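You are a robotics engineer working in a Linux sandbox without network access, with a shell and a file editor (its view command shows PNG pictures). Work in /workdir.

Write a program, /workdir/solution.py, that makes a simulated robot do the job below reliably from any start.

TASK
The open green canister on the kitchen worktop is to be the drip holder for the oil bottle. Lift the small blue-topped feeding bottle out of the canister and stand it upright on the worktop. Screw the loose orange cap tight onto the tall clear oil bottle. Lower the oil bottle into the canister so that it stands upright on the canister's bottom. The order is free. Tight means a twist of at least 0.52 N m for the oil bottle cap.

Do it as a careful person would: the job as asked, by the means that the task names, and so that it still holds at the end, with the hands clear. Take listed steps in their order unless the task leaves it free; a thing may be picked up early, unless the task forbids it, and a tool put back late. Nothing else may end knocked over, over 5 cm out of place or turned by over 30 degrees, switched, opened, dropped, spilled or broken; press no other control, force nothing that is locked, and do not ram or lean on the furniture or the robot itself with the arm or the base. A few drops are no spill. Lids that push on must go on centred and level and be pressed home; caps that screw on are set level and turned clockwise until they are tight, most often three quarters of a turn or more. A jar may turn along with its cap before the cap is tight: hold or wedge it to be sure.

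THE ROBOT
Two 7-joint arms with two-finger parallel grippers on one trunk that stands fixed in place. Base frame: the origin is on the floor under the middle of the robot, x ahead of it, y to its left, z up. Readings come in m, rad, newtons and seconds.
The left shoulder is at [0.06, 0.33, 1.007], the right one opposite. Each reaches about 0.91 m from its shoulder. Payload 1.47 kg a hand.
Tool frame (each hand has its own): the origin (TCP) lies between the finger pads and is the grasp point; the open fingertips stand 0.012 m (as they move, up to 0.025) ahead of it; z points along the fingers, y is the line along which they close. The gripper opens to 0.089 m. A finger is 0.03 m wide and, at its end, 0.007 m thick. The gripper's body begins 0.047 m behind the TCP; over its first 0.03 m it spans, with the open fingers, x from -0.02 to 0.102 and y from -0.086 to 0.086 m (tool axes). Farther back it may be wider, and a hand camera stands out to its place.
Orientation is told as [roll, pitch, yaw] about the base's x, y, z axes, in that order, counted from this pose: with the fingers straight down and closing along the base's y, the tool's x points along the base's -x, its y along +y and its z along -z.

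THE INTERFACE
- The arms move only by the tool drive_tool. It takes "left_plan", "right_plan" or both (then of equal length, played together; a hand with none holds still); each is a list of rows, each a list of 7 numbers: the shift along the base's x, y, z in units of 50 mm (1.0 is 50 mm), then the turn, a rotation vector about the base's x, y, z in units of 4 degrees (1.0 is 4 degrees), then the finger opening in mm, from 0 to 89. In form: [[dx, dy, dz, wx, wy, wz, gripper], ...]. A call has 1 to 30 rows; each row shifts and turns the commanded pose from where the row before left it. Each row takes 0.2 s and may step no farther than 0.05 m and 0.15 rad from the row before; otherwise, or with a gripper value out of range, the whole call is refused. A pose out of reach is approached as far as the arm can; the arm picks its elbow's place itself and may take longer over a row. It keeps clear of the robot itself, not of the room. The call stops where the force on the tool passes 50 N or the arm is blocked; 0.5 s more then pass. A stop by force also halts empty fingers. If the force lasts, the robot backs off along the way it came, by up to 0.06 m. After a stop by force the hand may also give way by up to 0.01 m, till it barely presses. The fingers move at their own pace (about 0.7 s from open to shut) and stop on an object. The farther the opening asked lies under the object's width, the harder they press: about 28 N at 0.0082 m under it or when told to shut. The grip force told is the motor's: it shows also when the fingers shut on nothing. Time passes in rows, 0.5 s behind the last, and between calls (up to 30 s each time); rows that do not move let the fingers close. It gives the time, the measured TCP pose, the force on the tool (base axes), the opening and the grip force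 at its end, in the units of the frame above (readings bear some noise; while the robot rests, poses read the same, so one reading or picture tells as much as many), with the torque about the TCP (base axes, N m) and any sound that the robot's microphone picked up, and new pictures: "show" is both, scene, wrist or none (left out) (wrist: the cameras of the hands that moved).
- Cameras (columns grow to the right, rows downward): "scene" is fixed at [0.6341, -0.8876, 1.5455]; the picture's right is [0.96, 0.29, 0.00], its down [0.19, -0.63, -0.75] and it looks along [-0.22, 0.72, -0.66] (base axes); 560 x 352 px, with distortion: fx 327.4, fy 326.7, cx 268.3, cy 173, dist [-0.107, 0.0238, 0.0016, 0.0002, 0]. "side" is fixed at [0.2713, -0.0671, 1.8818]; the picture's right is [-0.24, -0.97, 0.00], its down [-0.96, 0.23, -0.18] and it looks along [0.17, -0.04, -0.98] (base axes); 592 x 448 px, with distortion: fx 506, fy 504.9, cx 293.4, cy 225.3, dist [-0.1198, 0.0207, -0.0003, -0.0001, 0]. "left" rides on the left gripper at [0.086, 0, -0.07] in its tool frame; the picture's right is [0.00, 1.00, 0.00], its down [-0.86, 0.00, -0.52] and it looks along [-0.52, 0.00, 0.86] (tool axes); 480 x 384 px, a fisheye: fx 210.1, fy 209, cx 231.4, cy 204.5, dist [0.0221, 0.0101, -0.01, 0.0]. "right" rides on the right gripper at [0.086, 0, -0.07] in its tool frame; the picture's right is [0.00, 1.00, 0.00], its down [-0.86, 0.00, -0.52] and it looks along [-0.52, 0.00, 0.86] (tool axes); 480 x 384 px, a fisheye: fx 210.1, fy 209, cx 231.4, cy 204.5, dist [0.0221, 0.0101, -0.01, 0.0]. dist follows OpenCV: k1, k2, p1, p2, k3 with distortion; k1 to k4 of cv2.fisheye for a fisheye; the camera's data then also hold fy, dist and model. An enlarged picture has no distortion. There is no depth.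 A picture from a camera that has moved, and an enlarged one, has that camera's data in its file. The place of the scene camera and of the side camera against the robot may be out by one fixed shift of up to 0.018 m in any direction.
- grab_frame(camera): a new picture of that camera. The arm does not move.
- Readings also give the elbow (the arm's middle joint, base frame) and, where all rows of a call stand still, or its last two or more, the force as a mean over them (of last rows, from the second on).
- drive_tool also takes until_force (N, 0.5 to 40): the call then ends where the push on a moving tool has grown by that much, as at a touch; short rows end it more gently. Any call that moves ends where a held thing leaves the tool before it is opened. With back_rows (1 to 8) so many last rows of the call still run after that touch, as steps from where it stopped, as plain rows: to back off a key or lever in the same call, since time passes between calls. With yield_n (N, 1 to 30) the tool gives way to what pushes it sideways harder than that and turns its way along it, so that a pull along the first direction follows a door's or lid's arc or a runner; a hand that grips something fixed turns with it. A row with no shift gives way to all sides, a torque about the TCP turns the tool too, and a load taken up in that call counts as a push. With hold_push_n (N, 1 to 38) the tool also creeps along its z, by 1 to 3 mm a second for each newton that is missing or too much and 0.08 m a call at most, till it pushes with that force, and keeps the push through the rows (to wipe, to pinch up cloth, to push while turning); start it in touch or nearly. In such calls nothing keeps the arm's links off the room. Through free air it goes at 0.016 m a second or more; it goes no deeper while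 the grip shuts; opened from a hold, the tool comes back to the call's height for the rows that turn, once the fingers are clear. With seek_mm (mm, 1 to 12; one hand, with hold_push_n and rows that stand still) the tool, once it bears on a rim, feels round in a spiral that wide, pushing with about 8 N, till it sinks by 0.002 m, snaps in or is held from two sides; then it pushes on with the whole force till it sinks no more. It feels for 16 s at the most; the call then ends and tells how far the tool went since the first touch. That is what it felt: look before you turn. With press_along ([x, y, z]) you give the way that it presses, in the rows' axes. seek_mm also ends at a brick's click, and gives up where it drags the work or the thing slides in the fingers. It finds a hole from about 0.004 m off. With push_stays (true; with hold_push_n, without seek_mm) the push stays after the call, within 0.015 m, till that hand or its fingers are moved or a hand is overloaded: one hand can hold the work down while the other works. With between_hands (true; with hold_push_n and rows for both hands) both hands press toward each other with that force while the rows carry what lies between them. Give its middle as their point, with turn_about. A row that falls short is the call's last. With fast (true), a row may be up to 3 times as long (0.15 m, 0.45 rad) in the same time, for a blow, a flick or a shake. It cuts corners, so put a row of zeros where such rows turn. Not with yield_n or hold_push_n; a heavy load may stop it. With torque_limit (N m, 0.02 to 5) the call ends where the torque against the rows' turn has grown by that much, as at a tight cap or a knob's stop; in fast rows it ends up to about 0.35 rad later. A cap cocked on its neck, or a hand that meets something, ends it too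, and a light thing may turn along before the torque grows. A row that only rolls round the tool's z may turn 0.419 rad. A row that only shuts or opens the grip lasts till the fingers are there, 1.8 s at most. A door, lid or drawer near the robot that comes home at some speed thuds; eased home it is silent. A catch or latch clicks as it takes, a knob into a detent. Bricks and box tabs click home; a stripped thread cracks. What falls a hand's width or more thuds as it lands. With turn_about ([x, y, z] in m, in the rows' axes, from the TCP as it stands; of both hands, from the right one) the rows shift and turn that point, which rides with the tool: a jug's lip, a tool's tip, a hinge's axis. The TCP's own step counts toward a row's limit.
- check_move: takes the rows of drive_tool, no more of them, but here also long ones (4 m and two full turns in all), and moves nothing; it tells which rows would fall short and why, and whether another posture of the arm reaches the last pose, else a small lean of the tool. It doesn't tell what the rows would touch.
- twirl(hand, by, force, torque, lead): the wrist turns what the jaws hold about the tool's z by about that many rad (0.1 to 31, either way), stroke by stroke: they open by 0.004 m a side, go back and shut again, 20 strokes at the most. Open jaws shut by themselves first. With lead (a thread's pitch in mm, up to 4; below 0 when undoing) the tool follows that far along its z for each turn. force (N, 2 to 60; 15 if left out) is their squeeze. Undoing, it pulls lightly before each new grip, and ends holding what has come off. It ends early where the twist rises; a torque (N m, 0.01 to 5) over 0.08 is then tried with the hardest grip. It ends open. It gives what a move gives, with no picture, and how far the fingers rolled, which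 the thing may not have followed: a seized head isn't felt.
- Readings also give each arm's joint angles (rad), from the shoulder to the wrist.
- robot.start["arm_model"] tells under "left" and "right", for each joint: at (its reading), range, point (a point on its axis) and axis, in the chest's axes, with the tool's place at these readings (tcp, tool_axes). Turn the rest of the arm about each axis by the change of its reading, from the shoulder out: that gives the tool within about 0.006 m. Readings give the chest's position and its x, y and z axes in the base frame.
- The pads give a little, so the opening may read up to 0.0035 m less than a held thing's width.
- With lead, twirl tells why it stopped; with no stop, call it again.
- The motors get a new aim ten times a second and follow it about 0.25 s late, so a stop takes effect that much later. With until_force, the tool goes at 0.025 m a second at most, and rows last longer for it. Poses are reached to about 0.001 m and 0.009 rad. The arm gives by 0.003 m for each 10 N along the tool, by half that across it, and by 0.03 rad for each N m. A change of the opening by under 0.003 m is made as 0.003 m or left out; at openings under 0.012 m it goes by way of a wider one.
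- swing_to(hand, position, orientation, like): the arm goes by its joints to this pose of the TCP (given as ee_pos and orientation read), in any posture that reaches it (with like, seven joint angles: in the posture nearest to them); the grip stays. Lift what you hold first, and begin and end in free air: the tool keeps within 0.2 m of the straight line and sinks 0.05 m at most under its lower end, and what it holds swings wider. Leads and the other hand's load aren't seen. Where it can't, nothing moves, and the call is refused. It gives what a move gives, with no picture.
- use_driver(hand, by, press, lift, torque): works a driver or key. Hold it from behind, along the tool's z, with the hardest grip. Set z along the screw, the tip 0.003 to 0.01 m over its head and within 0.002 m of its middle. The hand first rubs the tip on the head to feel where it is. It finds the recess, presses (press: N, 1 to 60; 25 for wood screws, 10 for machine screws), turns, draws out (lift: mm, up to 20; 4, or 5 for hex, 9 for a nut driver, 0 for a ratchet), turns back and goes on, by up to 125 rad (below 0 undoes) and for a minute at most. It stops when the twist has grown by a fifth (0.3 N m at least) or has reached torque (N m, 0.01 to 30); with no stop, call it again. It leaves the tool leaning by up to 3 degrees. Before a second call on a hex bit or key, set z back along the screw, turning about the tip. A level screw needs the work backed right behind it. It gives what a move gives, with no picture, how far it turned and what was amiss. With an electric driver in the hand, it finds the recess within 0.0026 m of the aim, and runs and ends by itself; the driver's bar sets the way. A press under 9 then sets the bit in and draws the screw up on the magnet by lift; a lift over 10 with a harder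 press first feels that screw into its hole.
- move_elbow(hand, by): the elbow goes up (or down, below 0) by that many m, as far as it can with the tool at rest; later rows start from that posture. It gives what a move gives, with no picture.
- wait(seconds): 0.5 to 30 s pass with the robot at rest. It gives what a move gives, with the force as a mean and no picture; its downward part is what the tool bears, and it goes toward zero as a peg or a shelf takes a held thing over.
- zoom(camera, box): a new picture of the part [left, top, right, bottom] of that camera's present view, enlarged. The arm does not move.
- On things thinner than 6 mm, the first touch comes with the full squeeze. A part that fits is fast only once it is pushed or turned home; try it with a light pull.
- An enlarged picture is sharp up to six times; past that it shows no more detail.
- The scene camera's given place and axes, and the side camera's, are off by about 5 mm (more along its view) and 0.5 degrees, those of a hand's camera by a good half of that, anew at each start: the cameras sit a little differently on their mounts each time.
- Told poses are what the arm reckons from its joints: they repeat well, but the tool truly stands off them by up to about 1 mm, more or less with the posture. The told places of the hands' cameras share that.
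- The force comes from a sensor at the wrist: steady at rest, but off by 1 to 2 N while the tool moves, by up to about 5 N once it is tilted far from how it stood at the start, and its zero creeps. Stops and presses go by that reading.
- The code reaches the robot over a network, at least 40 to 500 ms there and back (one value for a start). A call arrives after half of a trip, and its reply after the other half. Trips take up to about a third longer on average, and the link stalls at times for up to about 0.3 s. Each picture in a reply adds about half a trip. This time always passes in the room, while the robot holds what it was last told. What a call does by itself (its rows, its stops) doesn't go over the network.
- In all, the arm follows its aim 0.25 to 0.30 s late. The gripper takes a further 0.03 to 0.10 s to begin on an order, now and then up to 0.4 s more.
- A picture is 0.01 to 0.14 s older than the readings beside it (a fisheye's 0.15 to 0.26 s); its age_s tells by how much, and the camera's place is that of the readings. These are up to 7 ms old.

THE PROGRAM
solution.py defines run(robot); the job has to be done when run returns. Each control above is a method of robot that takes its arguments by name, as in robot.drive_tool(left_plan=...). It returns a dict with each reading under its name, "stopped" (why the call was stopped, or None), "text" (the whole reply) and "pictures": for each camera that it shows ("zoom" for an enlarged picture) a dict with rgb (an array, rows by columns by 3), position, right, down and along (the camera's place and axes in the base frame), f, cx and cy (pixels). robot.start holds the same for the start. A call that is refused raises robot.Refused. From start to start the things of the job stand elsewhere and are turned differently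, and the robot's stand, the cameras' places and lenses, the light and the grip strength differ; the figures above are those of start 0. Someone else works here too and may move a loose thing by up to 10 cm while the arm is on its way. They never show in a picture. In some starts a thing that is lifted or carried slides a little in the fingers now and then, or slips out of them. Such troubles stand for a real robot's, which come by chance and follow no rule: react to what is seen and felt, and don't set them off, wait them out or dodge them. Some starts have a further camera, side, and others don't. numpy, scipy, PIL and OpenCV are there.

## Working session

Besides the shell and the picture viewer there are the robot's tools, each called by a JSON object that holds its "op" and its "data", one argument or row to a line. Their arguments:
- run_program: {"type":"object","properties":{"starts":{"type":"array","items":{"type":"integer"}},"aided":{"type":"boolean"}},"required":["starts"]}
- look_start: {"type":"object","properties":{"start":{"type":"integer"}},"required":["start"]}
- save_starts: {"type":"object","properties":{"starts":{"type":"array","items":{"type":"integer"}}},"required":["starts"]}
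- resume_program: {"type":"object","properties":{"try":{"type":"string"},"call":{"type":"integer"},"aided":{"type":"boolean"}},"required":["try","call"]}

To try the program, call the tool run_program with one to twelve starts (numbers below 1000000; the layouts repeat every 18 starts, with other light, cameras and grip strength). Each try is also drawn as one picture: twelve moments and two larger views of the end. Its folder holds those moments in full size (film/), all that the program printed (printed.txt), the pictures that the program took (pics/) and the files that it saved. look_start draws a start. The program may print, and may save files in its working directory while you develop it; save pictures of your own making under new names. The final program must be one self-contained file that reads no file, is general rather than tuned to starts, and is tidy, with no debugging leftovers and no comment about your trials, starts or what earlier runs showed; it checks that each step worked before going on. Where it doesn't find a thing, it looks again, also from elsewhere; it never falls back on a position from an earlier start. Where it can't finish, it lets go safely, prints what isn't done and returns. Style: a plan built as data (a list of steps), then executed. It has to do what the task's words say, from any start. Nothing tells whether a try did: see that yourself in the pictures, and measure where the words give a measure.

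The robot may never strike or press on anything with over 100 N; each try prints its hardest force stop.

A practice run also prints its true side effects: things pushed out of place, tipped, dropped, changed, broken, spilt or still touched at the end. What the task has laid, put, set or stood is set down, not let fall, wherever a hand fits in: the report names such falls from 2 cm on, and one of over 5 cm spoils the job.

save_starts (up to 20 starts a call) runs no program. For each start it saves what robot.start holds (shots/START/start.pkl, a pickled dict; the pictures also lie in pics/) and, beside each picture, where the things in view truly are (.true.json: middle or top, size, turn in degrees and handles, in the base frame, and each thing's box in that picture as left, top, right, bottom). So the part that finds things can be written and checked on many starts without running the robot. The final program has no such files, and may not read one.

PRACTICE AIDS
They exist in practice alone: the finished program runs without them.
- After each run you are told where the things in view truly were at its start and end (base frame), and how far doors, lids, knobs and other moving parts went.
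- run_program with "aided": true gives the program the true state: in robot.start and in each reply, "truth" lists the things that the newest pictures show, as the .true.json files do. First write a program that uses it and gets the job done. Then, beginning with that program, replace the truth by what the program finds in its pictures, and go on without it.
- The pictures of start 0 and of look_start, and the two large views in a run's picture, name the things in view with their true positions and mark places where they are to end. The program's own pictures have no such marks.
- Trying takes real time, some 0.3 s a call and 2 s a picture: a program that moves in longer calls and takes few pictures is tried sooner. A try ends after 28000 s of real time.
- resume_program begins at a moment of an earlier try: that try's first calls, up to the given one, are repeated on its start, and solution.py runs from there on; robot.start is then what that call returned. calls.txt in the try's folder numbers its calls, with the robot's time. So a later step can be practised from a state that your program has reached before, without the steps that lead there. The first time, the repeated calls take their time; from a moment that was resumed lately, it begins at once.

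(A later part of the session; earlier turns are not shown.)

View /tmp/m_scene0.png

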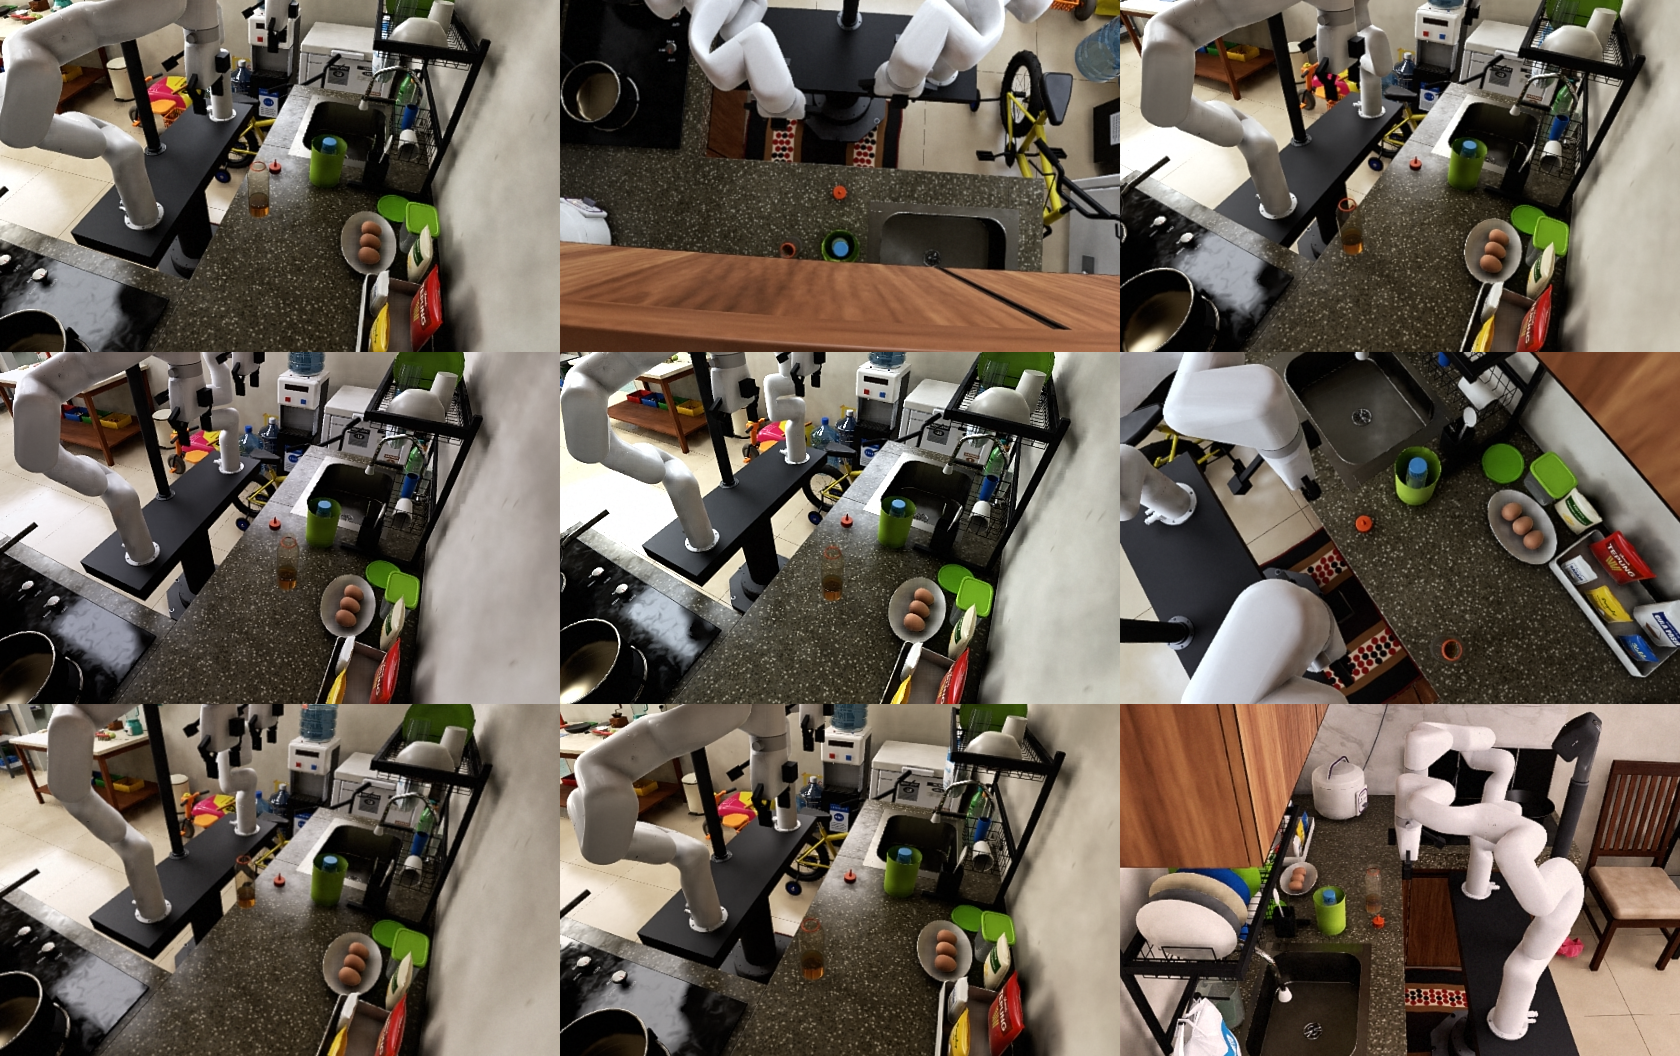

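View /tmp/m_scene1.png

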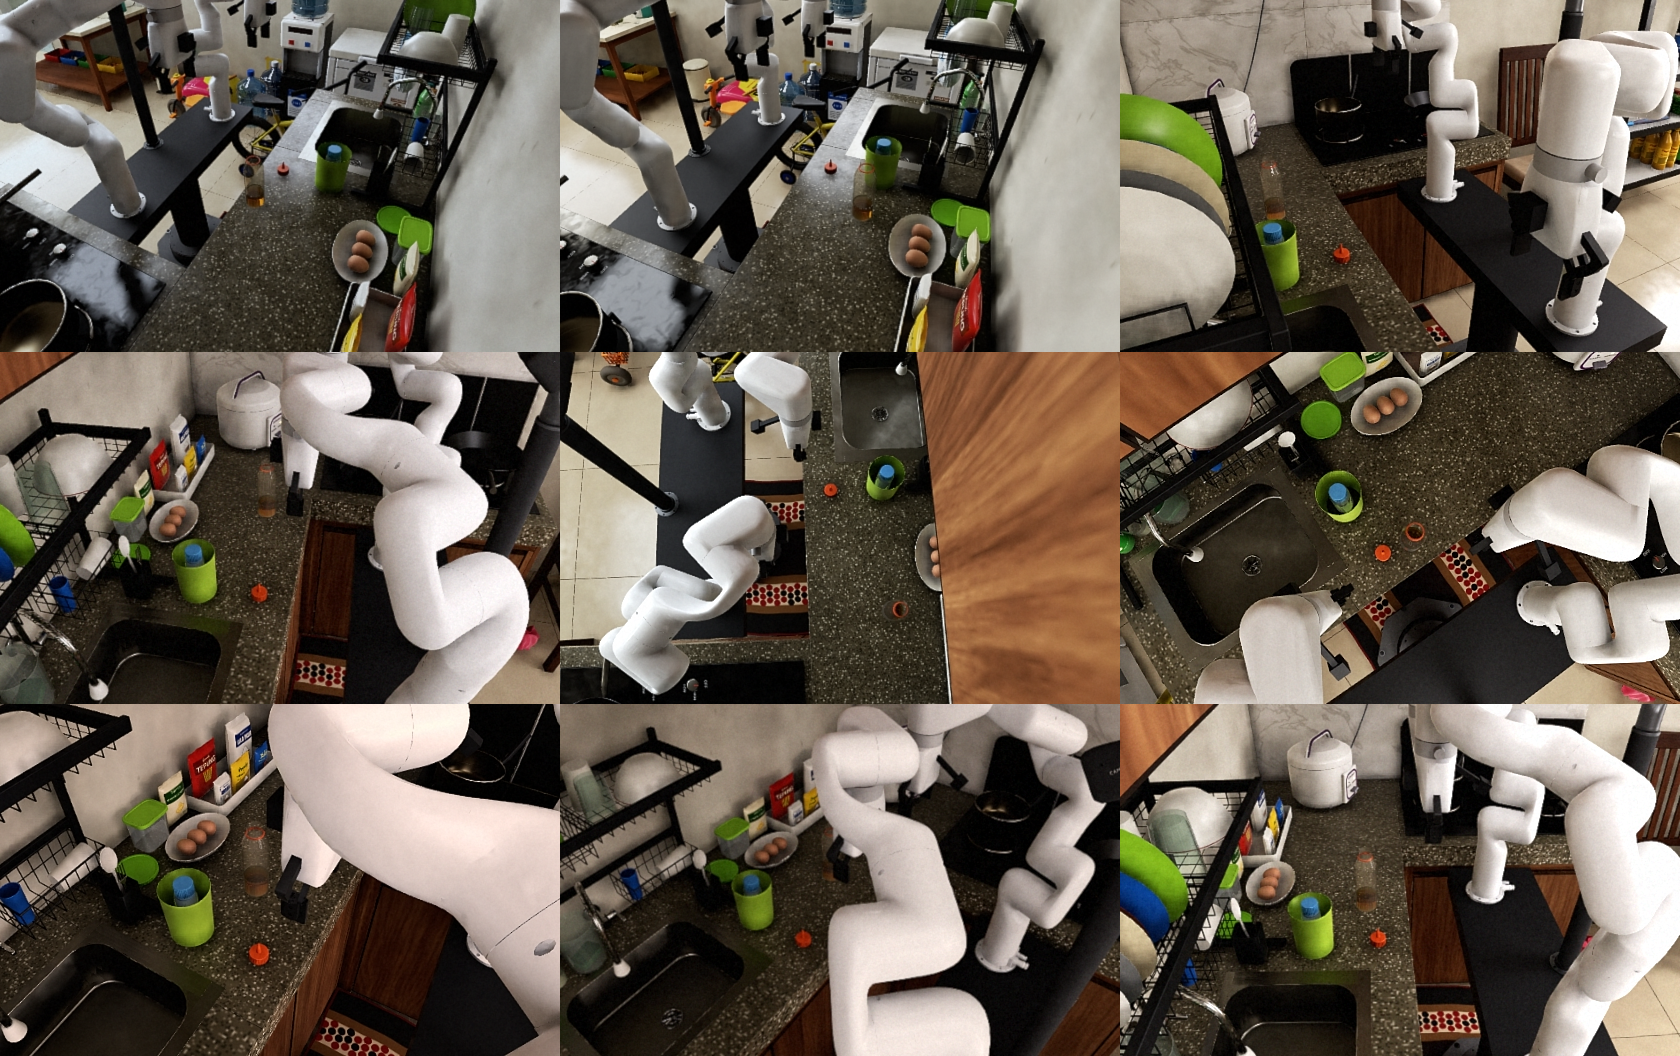

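View /tmp/m_right0.png

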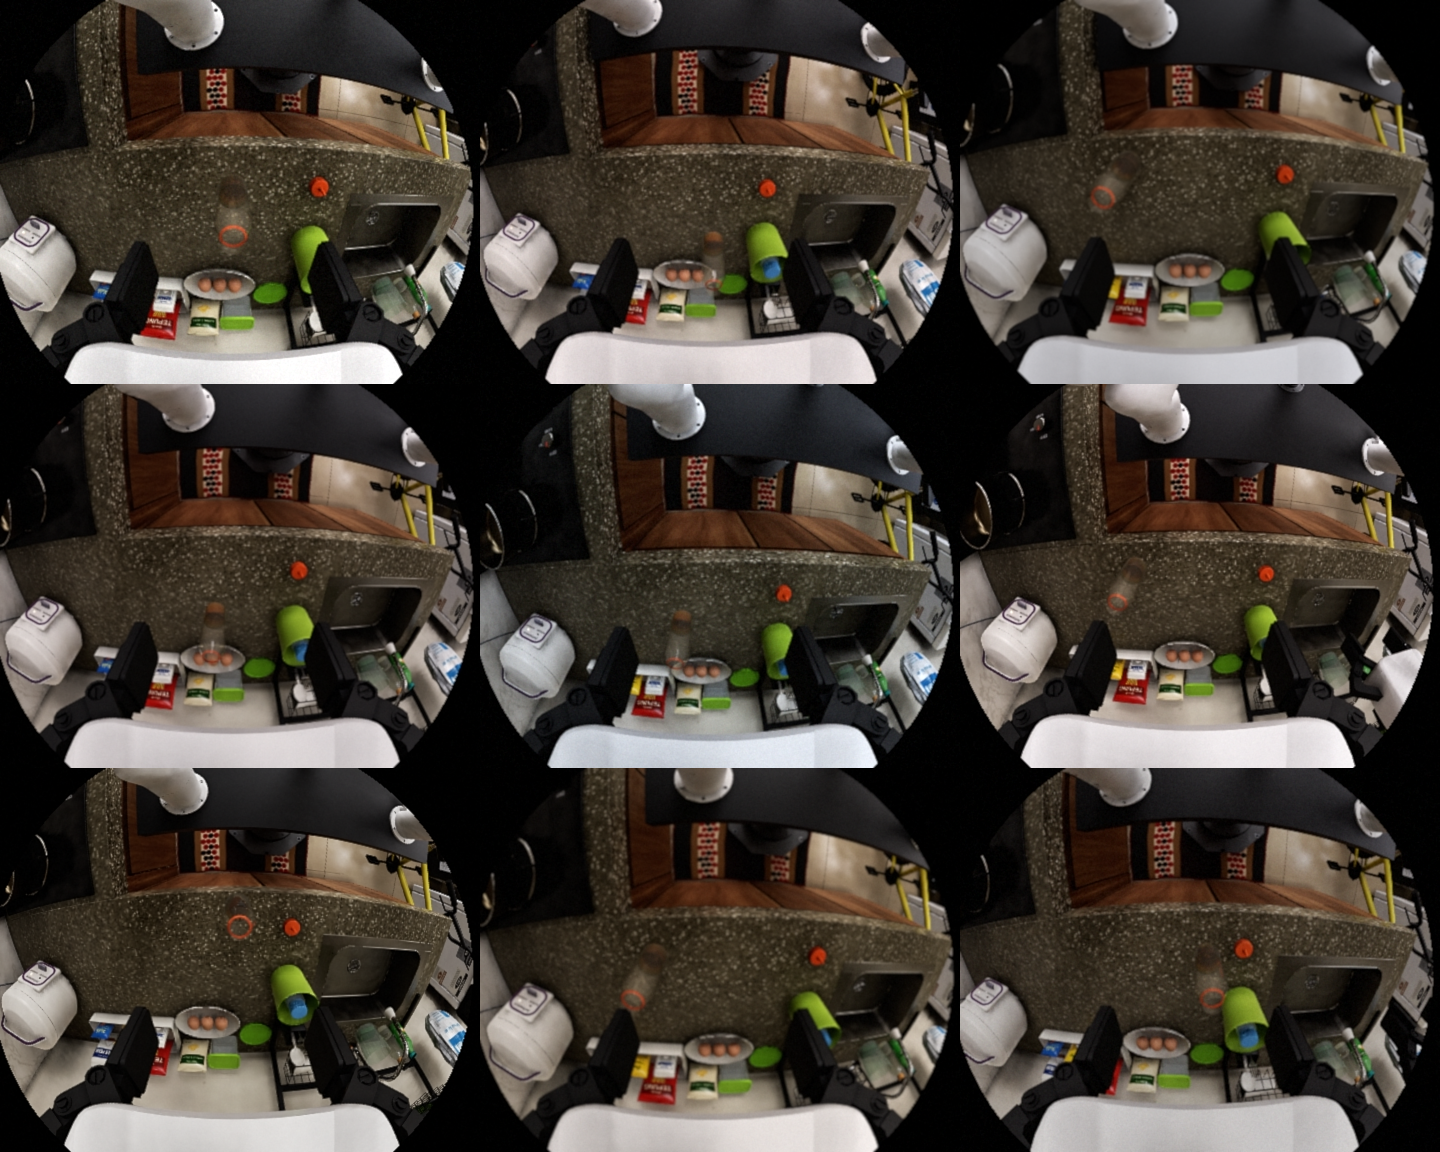

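```bash
mkdir -p /workdir/dev; cd /workdir/dev; cat > cam.py <<'E'
import numpy as np, json, pickle, glob, cv2
from PIL import Image
def axes(p): return np.array([p['right'],p['down'],p['along']],float)
def project(p,X):
    X=np.asarray(X,float); c=(X-np.asarray(p['position']))@axes(p).T
    d=p.get('dist'); m=p.get('model'); fy=p.get('fy',p['f'])
    x,y,z=c[...,0],c[...,1],c[...,2]
    if m=='fisheye':
        r=np.hypot(x,y)+1e-12; t=np.arctan2(r,z); t2=t*t
        td=t*(1+t2*(d[0]+t2*(d[1]+t2*(d[2]+t2*d[3])))); a,b=x/r*td,y/r*td
    else:
        a,b=x/z,y/z
        if d is not None:
            r2=a*a+b*b; k=1+r2*(d[0]+r2*(d[1]+r2*d[4]))
            a,b=a*k+2*d[2]*a*b+d[3]*(r2+2*a*a), b*k+d[2]*(r2+2*b*b)+2*d[3]*a*b
    return np.stack([p['cx']+p['f']*a,p['cy']+fy*b],-1)
def ray(p,uv):
    uv=np.asarray(uv,float); d=p.get('dist'); m=p.get('model'); fy=p.get('fy',p['f'])
    a=(uv[...,0]-p['cx'])/p['f']; b=(uv[...,1]-p['cy'])/fy
    if m=='fisheye':
        td=np.hypot(a,b)+1e-12; t=td.copy()
        for _ in range(12):
            t2=t*t; t=td/(1+t2*(d[0]+t2*(d[1]+t2*(d[2]+t2*d[3]))))
        v=np.stack([a/td*np.sin(t),b/td*np.sin(t),np.cos(t)],-1)
    else:
        x,y=a,b
        if d is not None:
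            for _ in range(20):
                r2=x*x+y*y; k=1+r2*(d[0]+r2*(d[1]+r2*d[4]))
                x,y=(a-2*d[2]*x*y-d[3]*(r2+2*x*x))/k,(b-d[2]*(r2+2*y*y)-2*d[3]*x*y)/k
        v=np.stack([x,y,np.ones_like(x)],-1); v/=np.linalg.norm(v,axis=-1,keepdims=True)
    return v@axes(p)
def onz(p,uv,z):
    v=ray(p,uv); o=np.asarray(p['position']); return o+v*((z-o[2])/v[...,2])[...,None]
def start(i): return pickle.load(open(f'/workdir/shots/{i}/start.pkl','rb'))
def truth(i):
    T={}
    for f in glob.glob(f'/workdir/shots/{i}/pics/*.true.json'):
        for t in json.load(open(f))['things']: T[t['name']]=t
    return T
def shift(i):
    t=truth(i)['terrazzo worktop']['top']; return np.array([t[0]-.51,t[1]+.23,0])
def load(png):
    p=json.load(open(png[:-4]+'.json')); p={k:(np.array(v) if isinstance(v,list) else v) for k,v in p.items()}
    p['rgb']=np.array(Image.open(png).convert('RGB')); return p
def tri(obs):
    A=np.zeros((3,3));b=np.zeros(3)
    for o,v in obs:
        M=np.eye(3)-np.outer(v,v);A+=M;b+=M@o
    X=np.linalg.solve(A,b)
    return X,[float(np.linalg.norm(np.cross(X-o,v))) for o,v in obs]
E
python3 - <<'E'
from cam import *
np.set_printoptions(precision=3,suppress=True)
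# cupboard lower front edge: lines in x-z
for i,pts in [(1,[(0,242),(280,262),(559,273)]),(13,[(356,0),(372,170),(390,350)]),(5,[(408,0),(559,128)]),(14,[(0,82),(122,0)]),(12,[(0,38),(55,0)]),(17,[(0,80),(82,0)]),(8,[(137,165),(188,62)])]:
    p=start(i)['pictures']['scene']; s=shift(i)
    print(i,p['position']-s)
    for z in (1.45,1.5,1.55,1.6,1.65): print('   z',z,(onz(p,np.array(pts),z)-s)[:,0])
def T(l): 
    return tri([(start(i)['pictures']['scene']['position']-shift(i),ray(start(i)['pictures']['scene'],np.array(uv,float))) for i,uv in l])
print('rack top front right',T([(0,(375,52)),(12,(148,78)),(15,(123,15)),(16,(159,57)),(17,(137,74))]))
print('faucet',T([(0,(363,104)),(12,(98,338)),(15,(12,326)),(16,(60,265)),(14,(76,201)),(8,(164,291))]))
print('spoon',T([(12,(124,194)),(15,(108,156)),(16,(143,157)),(14,(166,88)),(5,(349,65)),(17,(114,204))]))
for i,pts in [(14,[(266,67),(201,68)]),(5,[(409,161),(383,113)])]:
    p=start(i)['pictures']['scene']; print(onz(p,np.array(pts),0.82)-shift(i))
E
```

```text
1 [ 0.494 -0.086  2.242]
   z 1.45 [0.581 0.58  0.576]
   z 1.5 [0.575 0.575 0.57 ]
   z 1.55 [0.57  0.569 0.565]
   z 1.6 [0.564 0.564 0.56 ]
   z 1.65 [0.559 0.558 0.555]
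13 [ 0.397 -0.471  2.223]
   z 1.45 [0.598 0.592 0.594]
   z 1.5 [0.585 0.579 0.582]
   z 1.55 [0.572 0.567 0.569]
   z 1.6 [0.559 0.554 0.556]
   z 1.65 [0.546 0.542 0.543]
5 [ 0.315 -0.321  1.891]
   z 1.45 [0.65  0.688]
   z 1.5 [0.612 0.646]
   z 1.55 [0.574 0.604]
   z 1.6 [0.536 0.561]
   z 1.65 [0.498 0.519]
14 [ 0.335 -0.024  1.909]
   z 1.45 [0.676 0.68 ]
   z 1.5 [0.639 0.642]
   z 1.55 [0.602 0.604]
   z 1.6 [0.565 0.567]
   z 1.65 [0.527 0.529]
12 [0.248 0.743 1.742]
   z 1.45 [0.842 0.855]
   z 1.5 [0.74  0.751]
   z 1.55 [0.638 0.647]
   z 1.6 [0.536 0.542]
   z 1.65 [0.434 0.438]
17 [0.427 0.813 1.679]
   z 1.45 [0.746 0.751]
   z 1.5 [0.677 0.68 ]
   z 1.55 [0.607 0.609]
   z 1.6 [0.537 0.538]
   z 1.65 [0.467 0.467]
8 [0.384 1.145 1.936]
   z 1.45 [0.636 0.615]
   z 1.5 [0.61  0.591]
   z 1.55 [0.584 0.567]
   z 1.6 [0.558 0.544]
   z 1.65 [0.532 0.52 ]
rack top front right (array([ 0.674, -0.073,  1.278]), [0.023803875268610636, 0.0018648644837405842, 0.00794157180033276, 0.012113424157982031, 0.005075584829647747])
faucet (array([0.683, 0.345, 0.894]), [0.019238260160276775, 0.004614498282138101, 0.008419840375688822, 0.008292917397962424, 0.009321319187352108, 0.013149543854712354])
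spoon (array([ 0.772, -0.016,  0.964]), [0.0035394006711416256, 0.007971138899937507, 0.007276840181598242, 0.003455488600292165, 0.0045440972665458206, 0.005609333341334308])
[[ 0.725 -0.284  0.82 ]
 [ 0.828 -0.131  0.82 ]]
[[ 0.8   -0.277  0.82 ]
 [ 0.829 -0.131  0.82 ]]
```

```bash
cd /workdir/dev; cat > kin.py <<'E'
import numpy as np
from scipy.spatial.transform import Rotation as Rot
from scipy.optimize import least_squares
from cam import start
DOWN=np.diag([-1.,1,-1])
def rv(v): return Rot.from_rotvec(v).as_matrix()
class Arm:
    def __init__(s,st,hand):
        m=st['arm_model'][hand]; s.at=np.array(m['at']); s.ax=np.array(m['axis']); s.ax/=np.linalg.norm(s.ax,axis=1,keepdims=True)
        c=np.array(st['chest position']); s.pt=np.array(m['point'])+c; s.tcp=np.array(m['tcp'])+c; s.R=np.array(m['tool_axes']).T; s.rng=np.array(m['range'])
    def fk(s,q):
        R=np.eye(3);t=np.zeros(3);P=[];A=[]
        for i in range(7):
            P.append(R@s.pt[i]+t);A.append(R@s.ax[i])
            Ri=rv(s.ax[i]*(q[i]-s.at[i])); t=R@(s.pt[i]-Ri@s.pt[i])+t; R=R@Ri
        return R@s.tcp+t,R@s.R,np.array(P),np.array(A)
    def ik(s,p,R,q0,it=100):
        q=np.array(q0,float)
        for _ in range(it):
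            x,Q,P,A=s.fk(q)
            e=np.r_[p-x,0.3*Rot.from_matrix(R@Q.T).as_rotvec()]
            if np.linalg.norm(e)<1e-4: break
            J=np.r_[np.cross(A,x-P).T,0.3*A.T]
            d=J.T@np.linalg.solve(J@J.T+1e-4*np.eye(6),e)
            d*=min(1,0.3/np.abs(d).max())
            q=np.clip(q+d,s.rng[:,0]+.03,s.rng[:,1]-.03)
        return q,np.linalg.norm(e)
def tool(az,tilt,cam_out=True):
    h=np.array([np.cos(az),np.sin(az),0]);u=np.array([0,0,1.])
    z=np.sin(tilt)*h-np.cos(tilt)*u; x=np.cos(tilt)*h+np.sin(tilt)*u
    if not cam_out:x=-x
    return np.stack([x,np.cross(z,x),z],1)
E
python3 - <<'E'
from kin import *
np.set_printoptions(precision=2,suppress=True,linewidth=200)
st=start(0);A=Arm(st,'right');L=Arm(st,'left')
d=np.radians
rng=np.random.default_rng(0)
for p in [(0.45,-0.1),(0.52,-0.05),(0.366,-0.193),(0.37,-0.45),(0.65,-0.42),(0.72,-0.13)]:
  for az in (30,60,90):
    best=[]
    for k in range(12):
        q0=np.array([0,0,0,1.0,rng.choice([-2,2]),1.5,0])+rng.normal(0,.5,7)
        q,e=A.ik(np.r_[p,0.875],tool(d(az),d(90)),q0)
        if e<1e-3 and q[5]>0:
            x,Q,P,_=A.fk(q); best.append((np.abs(q[2])+np.abs(q[4])*.3,q,P[3],P[4]))
    best.sort(key=lambda t:t[0])
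    print(p,az,*(best[0][1:] if best else ['none']))
E
```

```text
(0.45, -0.1) 30 none
(0.45, -0.1) 60 [ 0.29  0.27 -0.2   2.72  2.19  1.52 -2.98] [ 0.18 -0.3   1.28] [ 0.32 -0.31  0.95]
(0.45, -0.1) 90 [-0.13  0.47  0.09  2.34  1.51  1.55 -2.8 ] [ 0.24 -0.35  1.24] [ 0.42 -0.35  0.95]
(0.52, -0.05) 30 [ 1.96  1.02 -1.16  2.56 -2.76  1.14 -2.33] [ 0.01 -0.07  1.14] [ 0.28 -0.13  0.93]
(0.52, -0.05) 60 [ 0.13  0.4   0.09  2.46  2.28  1.35 -2.95] [ 0.22 -0.3   1.26] [ 0.38 -0.26  0.95]
(0.52, -0.05) 90 [ 0.08  0.6  -0.01  2.09  1.64  1.54 -2.69] [ 0.27 -0.31  1.22] [ 0.49 -0.3   0.94]
(0.366, -0.193) 30 none
(0.366, -0.193) 60 [ 1.09 -1.29 -1.87  2.99  0.98  0.34 -2.82] [-0.03 -0.61  1.07] [ 0.22 -0.39  0.95]
(0.366, -0.193) 90 [-0.44  0.36  0.07  2.54  1.21  1.63 -2.91] [ 0.2  -0.39  1.26] [ 0.35 -0.44  0.95]
(0.37, -0.45) 30 [-0.66  0.29 -0.53  2.74  1.47  1.73 -3.01] [ 0.15 -0.43  1.27] [ 0.15 -0.56  0.95]
(0.37, -0.45) 60 [ 0.71 -1.39 -1.93  2.45  0.05  1.07 -1.99] [-0.13 -0.56  1.04] [ 0.19 -0.63  0.91]
(0.37, -0.45) 90 [-0.57  0.72 -0.39  1.91  0.84  2.13 -2.93] [ 0.24 -0.47  1.19] [ 0.35 -0.7   0.95]
(0.65, -0.42) 30 [-0.45  0.56 -0.03  2.17  2.1   1.36 -2.78] [ 0.24 -0.42  1.23] [ 0.42 -0.52  0.95]
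(0.65, -0.42) 60 [-0.53  0.82 -0.07  1.7   1.56  1.64 -2.52] [ 0.27 -0.46  1.17] [ 0.49 -0.61  0.94]
(0.65, -0.42) 90 [-0.55  1.29 -0.04  0.84  1.28  2.06 -2.22] [ 0.31 -0.49  1.04] [ 0.59 -0.67  0.92]
(0.72, -0.13) 30 [ 0.09  0.64  0.11  2.    2.75  1.07 -3.02] [ 0.27 -0.3   1.21] [ 0.5  -0.25  0.95]
(0.72, -0.13) 60 [ 0.17  0.79 -0.19  1.76  2.11  1.37 -2.56] [ 0.3  -0.3   1.18] [ 0.56 -0.32  0.94]
(0.72, -0.13) 90 [-0.13  1.15  0.1   1.11  1.44  1.58 -2.25] [ 0.35 -0.36  1.08] [ 0.66 -0.38  0.92]
```

```bash
cd /workdir/dev; cat > base.py <<'E'
import numpy as np
from scipy.spatial.transform import Rotation as Rot
np.set_printoptions(precision=4,suppress=True,linewidth=200)
DOWN=np.diag([-1.,1,-1]); UP=np.array([0,0,1.]); rad=np.radians
def tool(az,tilt,cam_out=True):
    h=np.array([np.cos(az),np.sin(az),0])
    z=np.sin(tilt)*h-np.cos(tilt)*UP; x=np.cos(tilt)*h+np.sin(tilt)*UP
    if not cam_out:x=-x
    return np.stack([x,np.cross(z,x),z],1)
def rpy(R):
    import warnings
    with warnings.catch_warnings():
        warnings.simplefilter('ignore'); return [float(v) for v in Rot.from_matrix(R@DOWN).as_euler('xyz')]
class B:
    def __init__(s,robot):
        s.r=robot; s.last=robot.start; s.g={h:(89 if robot.start[h+'_finger_force']<3 else 0) for h in('left','right')}
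        s.T={t['name']:t for t in robot.start.get('truth',[])}
    def note(s,r,h,tag=''):
        if h+'_ee_pos' in r: s.last=r
        r=s.last
        print(tag,h,'t',r['t'],'p',r[h+'_ee_pos'],'o',r[h+'_orientation'],'F',r[h+'_contact_force'],'M',r[h+'_wrist_torque'],'w',r[h+'_grip_width'],r[h+'_finger_force'],'q',r[h+'_joint angles'],'STOP '+str(r['stopped']) if r['stopped'] else '')
    def pose(s,h):
        return np.array(s.last[h+'_ee_pos']),Rot.from_euler('xyz',s.last[h+'_orientation']).as_matrix()@DOWN
    def rows(s,h,p=None,R=None,g=None,step=0.04,turn=0.14):
        p0,R0=s.pose(h)
        d=np.zeros(3) if p is None else np.array(p)-p0
        w=np.zeros(3) if R is None else Rot.from_matrix(R@R0.T).as_rotvec()
        if g is not None:s.g[h]=g
        n=max(1,int(np.ceil(max(np.linalg.norm(d)/step,np.linalg.norm(w)/turn))))
        return [[*map(float,d/n/.05),*map(float,w/n/rad(4)),float(s.g[h])]]*n
    def move(s,h,p=None,R=None,g=None,step=0.04,turn=0.14,tag='',**k):
        rows=s.rows(h,p,R,g,step,turn)
        for i in range(0,len(rows),30):
            r=s.r.drive_tool(**{h+'_plan':rows[i:i+30]},**k); s.note(r,h,tag)
            if r['stopped']:break
        if p is not None: print('     err',s.pose(h)[0]-np.array(p))
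        return r
    def rel(s,h,d=(0,0,0),w=(0,0,0),n=1,g=None,tag='',**k):
        if g is not None:s.g[h]=g
        rows=[[*[float(v)/n/.05 for v in d],*[float(v)/n/rad(4) for v in w],float(s.g[h])]]*n
        r=s.r.drive_tool(**{h+'_plan':rows},**k); s.note(r,h,tag); return r
    def zoom(s,cam,pic,X,half):
        u,v=project(pic,X)
        H,W=pic['rgb'].shape[:2]; hw=half*W/H
        box=[int(max(0,u-hw)),int(max(0,v-half)),int(min(W,u+hw)),int(min(H,v+half))]
        r=s.r.zoom(camera=cam,box=box); return r
E
sed -n '/^def axes/,/^def start/p' cam.py | head -n -1 >> base.py
cat > e1.py <<'E'
def run(robot):
    b=B(robot); print(b.T.keys())
    bot=np.array(b.T['oil bottle']['centre']); can=np.array(b.T['canister']['centre']); cap=np.array(b.T['oil bottle cap']['centre'])
    r=b.move('left',cap+[0.0,0,0.12],show='wrist'); print(r['text'])
    z=b.zoom('left',r['pictures']['left'],cap,32); print(z['text']); print({k:(v if k!='rgb' else v.shape) for k,v in z['pictures']['zoom'].items()}); print(z.keys())
    r=b.move('left',cap+[0.0,0.0,0.14],tool(0,rad(35),False),show='wrist')
    z=b.zoom('left',r['pictures']['left'],cap,32)
    z=b.zoom('left',r['pictures']['left'],can+[0,0,.04],90)
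    b.move('left',[0.40,0.15,1.1],DOWN)
    az=rad(80); R=tool(az,rad(90)); g=np.array([bot[0],bot[1],0.875]); pre=g-0.16*R[:,2]
    b.move('right',[pre[0],pre[1],1.15])
    rows=b.rows('right',[pre[0],pre[1],1.0],R); c=robot.check_move(right_plan=rows); print(c['text']); print({k:v for k,v in c.items() if k!='text'})
    r=robot.swing_to(hand='right',position=[float(pre[0]),float(pre[1]),1.0],orientation=rpy(R),like=[-0.4,0.3,0,2.2,1.4,1.6,-2.8]); print(r['text']); b.note(r,'right')
    r=b.move('right',pre+[0,0,0.05],R,show='both')
    z=b.zoom('right',r['pictures']['right'],bot,130)
    z=b.zoom('right',r['pictures']['right'],bot+[0,0,.085],36)
    r=b.move('right',pre,R,show='wrist')
    r=b.move('right',g-0.07*R[:,2],R,show='wrist')
    r=b.move('right',g,R,show='both')
    r=b.rel('right',g=59,show='wrist')
    r=b.rel('right',g=0,show='wrist')
    r=b.rel('right',d=(0,0,0.015),n=2)
    r=robot.wait(seconds=1); b.note(r,'right')
    r=b.rel('right',d=(0,0,-0.025),n=5,until_force=3); print(r['text'])
    r=robot.wait(seconds=1); b.note(r,'right')
    r=b.rel('right',g=89,show='wrist')
E
cat base.py e1.py > ../solution.py
```

```text
(no output)
```

{"op": "run_program", "data": {
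  "starts": [0],
  "aided": true
}}

```text
start 0: the program ran to its end; ended at 32 s after 22 calls; force stops 0; side effects: none; picture: runs/002_start0/film.png
truly, at the start (base frame, m): feeding bottle middle [0.59, -0.04, 0.879], turned -90.0 degrees; terrazzo worktop top [0.51, -0.23, 0.8], turned -90.0 degrees; oil bottle middle [0.425, -0.248, 0.899], turned 177.0 degrees; canister middle [0.59, -0.04, 0.871], turned -90.0 degrees; drinking glass middle [0.74, 0.22, 1.291], turned -90.0 degrees; soup bowl middle [0.78, 0.07, 1.272], turned -90.0 degrees; oil bottle cap middle [0.42, -0.05, 0.81], turned -90.0 degrees
truly, at the end (base frame, m): feeding bottle middle [0.59, -0.04, 0.879], turned -90.0 degrees; terrazzo worktop top [0.51, -0.23, 0.8], turned -90.0 degrees; oil bottle middle [0.425, -0.248, 0.899], turned 177.0 degrees; canister middle [0.59, -0.04, 0.871], turned -90.0 degrees; oil bottle cap middle [0.42, -0.05, 0.81], turned -90.0 degrees; egg dish middle [0.75, -0.29, 0.816], turned -90.0 degrees; egg middle [0.757, -0.243, 0.823], turned -5.0 degrees; egg middle [0.756, -0.289, 0.823], turned -2.0 degrees; egg middle [0.756, -0.335, 0.823], turned 0.0 degrees; steel fork middle [0.725, 0.0, 0.889], turned -178.0 degrees; drinking glass middle [0.74, 0.22, 1.291], turned -90.0 degrees; cutlery holder middle [0.75, -0.003, 0.85], turned -90.0 degrees; salt packet middle [0.78, -0.46, 0.856], turned -90.0 degrees; rice paddle middle [0.76, -0.01, 0.899], turned 0.0 degrees; soup bowl middle [0.78, 0.07, 1.272], turned -90.0 degrees; canister lid middle [0.83, -0.12, 0.805], turned -90.0 degrees
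 -0.9] M [0.11, -0.05, -0.05] w 0.0887 0.0 q [-0.471, 0.415, -0.009, 2.433, 1.281, 1.66, -2.862] 
     err [0.0001 0.0003 0.0004]
 right t 21.5 p [0.425, -0.248, 0.8755] o [-0.543, 1.571, -2.29] F [0.2, 0.2, -1.1] M [0.14, -0.03, -0.03] w 0.0601 2.9 q [-0.471, 0.414, -0.009, 2.433, 1.281, 1.66, -2.861] 
 right t 23.5 p [0.4251, -0.2484, 0.8756] o [-0.768, 1.57, -2.515] F [0.0, 0.0, -0.9] M [0.12, -0.05, -0.03] w 0.0564 25.6 q [-0.473, 0.414, -0.01, 2.433, 1.281, 1.66, -2.861] 
 right t 24.9 p [0.4249, -0.248, 0.8898] o [-0.883, 1.571, -2.63] F [-0.2, 0.1, -1.8] M [0.0, -0.03, -0.06] w 0.0564 25.4 q [-0.473, 0.365, -0.01, 2.45, 1.281, 1.67, -2.829] 
 right t 26.7 p [0.4251, -0.248, 0.8898] o [-0.6, 1.571, -2.348] F [-0.2, 0.0, -1.9] M [0.01, -0.04, -0.07] w 0.0564 25.3 q [-0.473, 0.365, -0.01, 2.45, 1.281, 1.67, -2.829] 
 right t 28.5 p [0.4248, -0.2479, 0.8755] o [-1.244, 1.571, -2.99] F [-0.2, 0.2, -0.8] M [0.1, -0.03, -0.02] w 0.0564 25.8 q [-0.473, 0.415, -0.009, 2.433, 1.279, 1.66, -2.861] STOP stopped in row 5 (right hand): the force on the tool changed by as much as was asked; the commanded pose now lies on the row's line, as far along as the tool got
t: 28.5
left_ee_pos: [0.3994, 0.1498, 1.1001]
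left_orientation: [0.001, -0.002, -0.007]
left_contact_force: [0.1, 0.1, -0.5]
left_wrist_torque: [-0.02, 0.01, 0.0]
left_grip_width: 0.0887
left_finger_force: 0.2
left_joint angles: [0.702, -0.319, -0.175, 1.977, -0.056, 1.477, -2.608]
left_elbow: [0.033, 0.365, 1.301]
right_ee_pos: [0.4248, -0.2479, 0.8755]
right_orientation: [-1.244, 1.571, -2.99]
right_contact_force: [-0.2, 0.2, -0.8]
right_wrist_torque: [0.1, -0.03, -0.02]
right_grip_width: 0.0564
right_finger_force: 25.8
right_joint angles: [-0.473, 0.415, -0.009, 2.433, 1.279, 1.66, -2.861]
right_elbow: [0.2079, -0.406, 1.2539]
right joints allow a turn about the tool's z of: [5.934, -0.175]
chest position: [0.0, 0.0001, 1.0069]
chest axes: [[1.0, 0.0, 0.0], [0.0, 1.0, 0.0], [0.0, 0.0, 1.0]]
stopped in row 5 (right hand): the force on the tool changed by as much as was asked; the commanded pose now lies on the row's line, as far along as the tool got
 right t 30.3 p [0.4248, -0.2479, 0.8755] o [-1.096, 1.571, -2.841] F [0.1, 0.2, -1.0] M [0.12, -0.04, -0.02] w 0.0564 25.6 q [-0.473, 0.414, -0.009, 2.435, 1.281, 1.66, -2.861] 
 right t 31.8 p [0.4248, -0.2478, 0.8755] o [-1.073, 1.571, -2.819] F [0.0, 0.2, -0.7] M [0.06, -0.04, -0.04] w 0.0887 0.0 q [-0.473, 0.414, -0.009, 2.435, 1.281, 1.66, -2.861]
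```

```bash
cd /workdir; ls runs/002_start0 runs/002_start0/*/; head -c 7000 runs/002_start0/printed.txt | cut -c1-330
```

```text
runs/002_start0:
calls.txt
film
film.png
pics
printed.txt
solution.py

runs/002_start0/film/:
00_0s.png
01_5s.png
02_5s.png
03_10s.png
04_15s.png
05_15s.png
06_20s.png
07_20s.png
08_27s.png
09_32s.png
10_32s.png
11_32s.png

runs/002_start0/pics/:
000_left.json
000_left.png
000_right.json
000_right.png
000_scene.json
000_scene.png
000_side.json
000_side.png
001_left.json
001_left.png
002_zoom.json
002_zoom.png
003_left.json
003_left.png
004_zoom.json
004_zoom.png
006_zoom.json
006_zoom.png
012_right.json
012_right.png
012_scene.json
012_scene.png
013_zoom.json
013_zoom.png
014_zoom.json
014_zoom.png
015_right.json
015_right.png
016_right.json
016_right.png
017_right.json
017_right.png
017_scene.json
017_scene.png
018_right.json
018_right.png
019_right.json
019_right.png
025_right.json
025_right.png
dict_keys(['feeding bottle', 'terrazzo worktop', 'oil bottle', 'canister', 'drinking glass', 'soup bowl', 'oil bottle cap'])
 left t 2.3 p [0.4202, -0.05, 0.9299] o [0.0, 0.0, -0.002] F [0.3, 0.0, -0.1] M [-0.01, 0.04, 0.0] w 0.0887 0.1 q [0.658, 0.215, 0.168, 1.888, -0.04, 1.044, -2.302] 
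     err [ 0.0002  0.     -0.0001]
t: 2.3
left_ee_pos: [0.4202, -0.05, 0.9299]
left_orientation: [0.0, 0.0, -0.002]
left_contact_force: [0.3, 0.0, -0.1]
left_wrist_torque: [-0.01, 0.04, 0.0]
left_grip_width: 0.0887
left_finger_force: 0.1
left_joint angles: [0.658, 0.215, 0.168, 1.888, -0.04, 1.044, -2.302]
left_elbow: [0.144, 0.254, 1.282]
right_ee_pos: [0.3023, -0.249, 1.157]
right_orientation: [0.0, 0.002, -0.002]
right_contact_force: [0.1, -0.2, -0.1]
right_wrist_torque: [0.03, 0.02, 0.0]
right_grip_width: 0.0887
right_finger_force: 0.0
right_joint angles: [1.141, -0.803, -0.419, 2.059, -0.305, 1.829, -2.377]
right_elbow: [0.006, -0.4999, 1.245]
left joints allow a turn about the tool's z of: [0.698, -5.411]
chest position: [0.0, 0.0001, 1.0069]
chest axes: [[1.0, 0.0, 0.0], [0.0, 1.0, 0.0001], [0.0, -0.0001, 1.0]]
5.79 times; it has an f, cx and cy of its own
{'position': array([ 0.3335, -0.0499,  0.9996]), 'right': array([ 0.0007,  1.    , -0.0006]), 'down': array([ 0.8554, -0.0003,  0.518 ]), 'along': array([ 0.518 , -0.0008, -0.8554]), 'f': 1216.5, 'cx': 242.4, 'cy': 388.2, 'age_s': 0.206, 'rgb': (480, 480, 3)}
dict_keys(['stopped', 'text', '5.79 times; it has an f, cx and cy of its own', 'truth', 'pictures'])
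 left t 4.7 p [0.4201, -0.0492, 0.9502] o [-0.007, -0.613, 0.007] F [-1.0, -0.4, -0.5] M [0.06, -0.16, 0.03] w 0.0887 0.0 q [0.777, 0.005, 0.175, 2.227, -0.815, 0.695, -1.6] 
     err [0.0001 0.0008 0.0002]
 left t 8.1 p [0.3991, 0.1495, 1.0999] o [-0.002, -0.003, -0.01] F [0.3, 0.4, -0.4] M [-0.05, 0.03, 0.0] w 0.0887 0.2 q [0.702, -0.321, -0.175, 1.981, -0.054, 1.473, -2.611] 
     err [-0.0009 -0.0005 -0.0001]
 right t 10.0 p [0.3978, -0.4058, 1.1498] o [0.002, 0.003, 0.0] F [0.0, 0.6, -0.1] M [-0.07, 0.0, 0.01] w 0.0887 0.1 q [1.161, -0.782, -0.794, 1.864, -0.546, 1.845, -2.766] 
     err [ 0.0006 -0.0002 -0.0002]
every row is in reach
{'stopped': None, 'every row is in reach': '', 'truth': [{'name': 'feeding bottle', 'centre': [0.59, -0.04, 0.879], 'size': [0.05, 0.05, 0.15], 'yaw': -90.0, 'tilt': 0, 'foot_top_z': [0.804, 0.954]}, {'name': 'terrazzo worktop', 'top': [0.51, -0.23, 0.8], 'size': [0.54, 0.3], 'yaw': -90.0}, {'name': 'oil bottle', 'centre': [0.42
t: 13.4
left_ee_pos: [0.3994, 0.1497, 1.1001]
left_orientation: [0.001, -0.002, -0.007]
left_contact_force: [-0.2, -0.4, -0.2]
left_wrist_torque: [0.06, -0.03, 0.0]
left_grip_width: 0.0887
left_finger_force: 0.0
left_joint angles: [0.702, -0.319, -0.175, 1.977, -0.056, 1.477, -2.608]
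left_elbow: [0.0328, 0.3639, 1.301]
right_ee_pos: [0.3971, -0.4059, 0.9998]
right_orientation: [-1.99, 1.567, 2.552]
right_contact_force: [0.3, -0.1, -0.9]
right_wrist_torque: [0.11, -0.05, -0.01]
right_grip_width: 0.0887
right_finger_force: 0.2
right_joint angles: [-0.675, 0.262, -0.223, 2.189, 1.005, 2.046, -2.601]
right_elbow: [0.1501, -0.4169, 1.277]
chest position: [0.0, 0.0, 1.0069]
chest axes: [[1.0, -0.0001, 0.0], [0.0001, 1.0, 0.0], [0.0, 0.0, 1.0]]
 right t 13.4 p [0.3971, -0.4059, 0.9998] o [-1.99, 1.567, 2.552] F [0.3, -0.1, -0.9] M [0.11, -0.05, -0.01] w 0.0887 0.2 q [-0.675, 0.262, -0.223, 2.189, 1.005, 2.046, -2.601] 
 right t 14.7 p [0.3977, -0.4052, 0.9249] o [3.026, 1.571, 1.279] F [-0.2, 0.2, -0.5] M [0.03, -0.04, -0.06] w 0.0887 0.0 q [-0.677, 0.442, -0.206, 2.176, 0.984, 1.962, -2.759] 
     err [ 0.0005  0.0004 -0.0001]
 right t 17.1 p [0.3972, -0.4051, 0.8745] o [-1.386, 1.571, -3.126] F [0.0, 0.6, -0.8] M [0.07, -0.05, -0.05] w 0.0887 0.1 q [-0.684, 0.576, -0.188, 2.142, 0.977, 1.909, -2.848] 
     err [-0.      0.0005 -0.0005]
 right t 18.6 p [0.4124, -0.3173, 0.8755] o [-2.435, 1.571, 2.096] F [0.2, 0.4, -0.7] M [0.07, -0.06, -0.02] w 0.0887 0.1 q [-0.571, 0.466, -0.101, 2.339, 1.127, 1.765, -2.857] 
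     err [-0.0004 -0.0004  0.0005]
 right t 20.0 p [0.4251, -0.2477, 0.8754] o [-0.3, 1.571, -2.047] F [0.0, 0.3, -0.9] M [0.11, -0.05, -0.05] w 0.0887 0.0 q [-0.471, 0.415, -0.009, 2.433, 1.281, 1.66, -2.862] 
     err [0.0001 0.0003 0.0004]
 right t 21.5 p [0.425, -0.248, 0.8755] o [-0.543, 1.571, -2.29] F [0.2, 0.2, -1.1] M [0.14, -0.03, -0.03] w 0.0601 2.9 q [-0.471, 0.414, -0.009, 2.433, 1.281, 1.66, -2.861] 
 right t 23.5 p [0.4251, -0.2484, 0.8756] o [-0.768, 1.57, -2.515] F [0.0, 0.0, -0.9] M [0.12, -0.05, -0.03] w 0.0564 25.6 q [-0.473, 0.414, -0.01, 2.433, 1.281, 1.66, -2.861] 
 right t 24.9 p [0.4249, -0.248, 0.8898] o [-0.883, 1.571, -2.63] F [-0.2, 0.1, -1.8] M [0.0, -0.03, -0.06] w 0.0564 25.4 q [-0.473, 0.365, -0.01, 2.45, 1.281, 1.67, -2.829] 
 right t 26.7 p [0.4251, -0.248, 0.8898] o [-0.6, 1.571, -2.348] F [-0.2, 0.0, -1.9] M [0.01, -0.04, -0.07] w 0.0564 25.3 q [-0.473, 0.365, -0.01, 2.45, 1.281, 1.67, -2.829] 
 right t 28.5 p [0.4248, -0.2479, 0.8755] o [-1.244, 1.571, -2.99] F [-0.2, 0.2, -0.8] M [0.1, -0.03, -0.02] w 0.0564 25.8 q [-0.473, 0.415, -0.009, 2.433, 1.279, 1.66, -2.861] STOP stopped in row 5 (right hand): the force on the tool changed by as much as was asked; the commanded pose now lies on the row's line, as far along as
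t: 28.5
left_ee_pos: [0.3994, 0.1498, 1.1001]
left_orientation: [0.001, -0.002, -0.007]
left_contact_force: [0.1, 0.1, -0.5]
left_wrist_torque: [-0.02, 0.01, 0.0]
left_grip_width: 0.0887
left_finger_force: 0.2
left_joint angles: [0.702, -0.319, -0.175, 1.977, -0.056, 1.477, -2.608]
left_elbow: [0.033, 0.365, 1.301]
right_ee_pos: [0.4248, -0.2479, 0.8755]
right_orientation: [-1.244, 1.571, -2.99]
right_contact_force: [-0.2, 0.2, -0.8]
right_wrist_torque: [0.1, -0.03, -0.02]
right_grip_width: 0.0564
right_finger_force: 25.8
right_joint angles: [-0.473, 0.415, -0.009, 2.433, 1.279, 1.66, -2.861]
right_elbow: [0.2079, -0.406, 1.2539]
right joints allow a turn about the tool's z of: [5.934, -0.175]
chest
```

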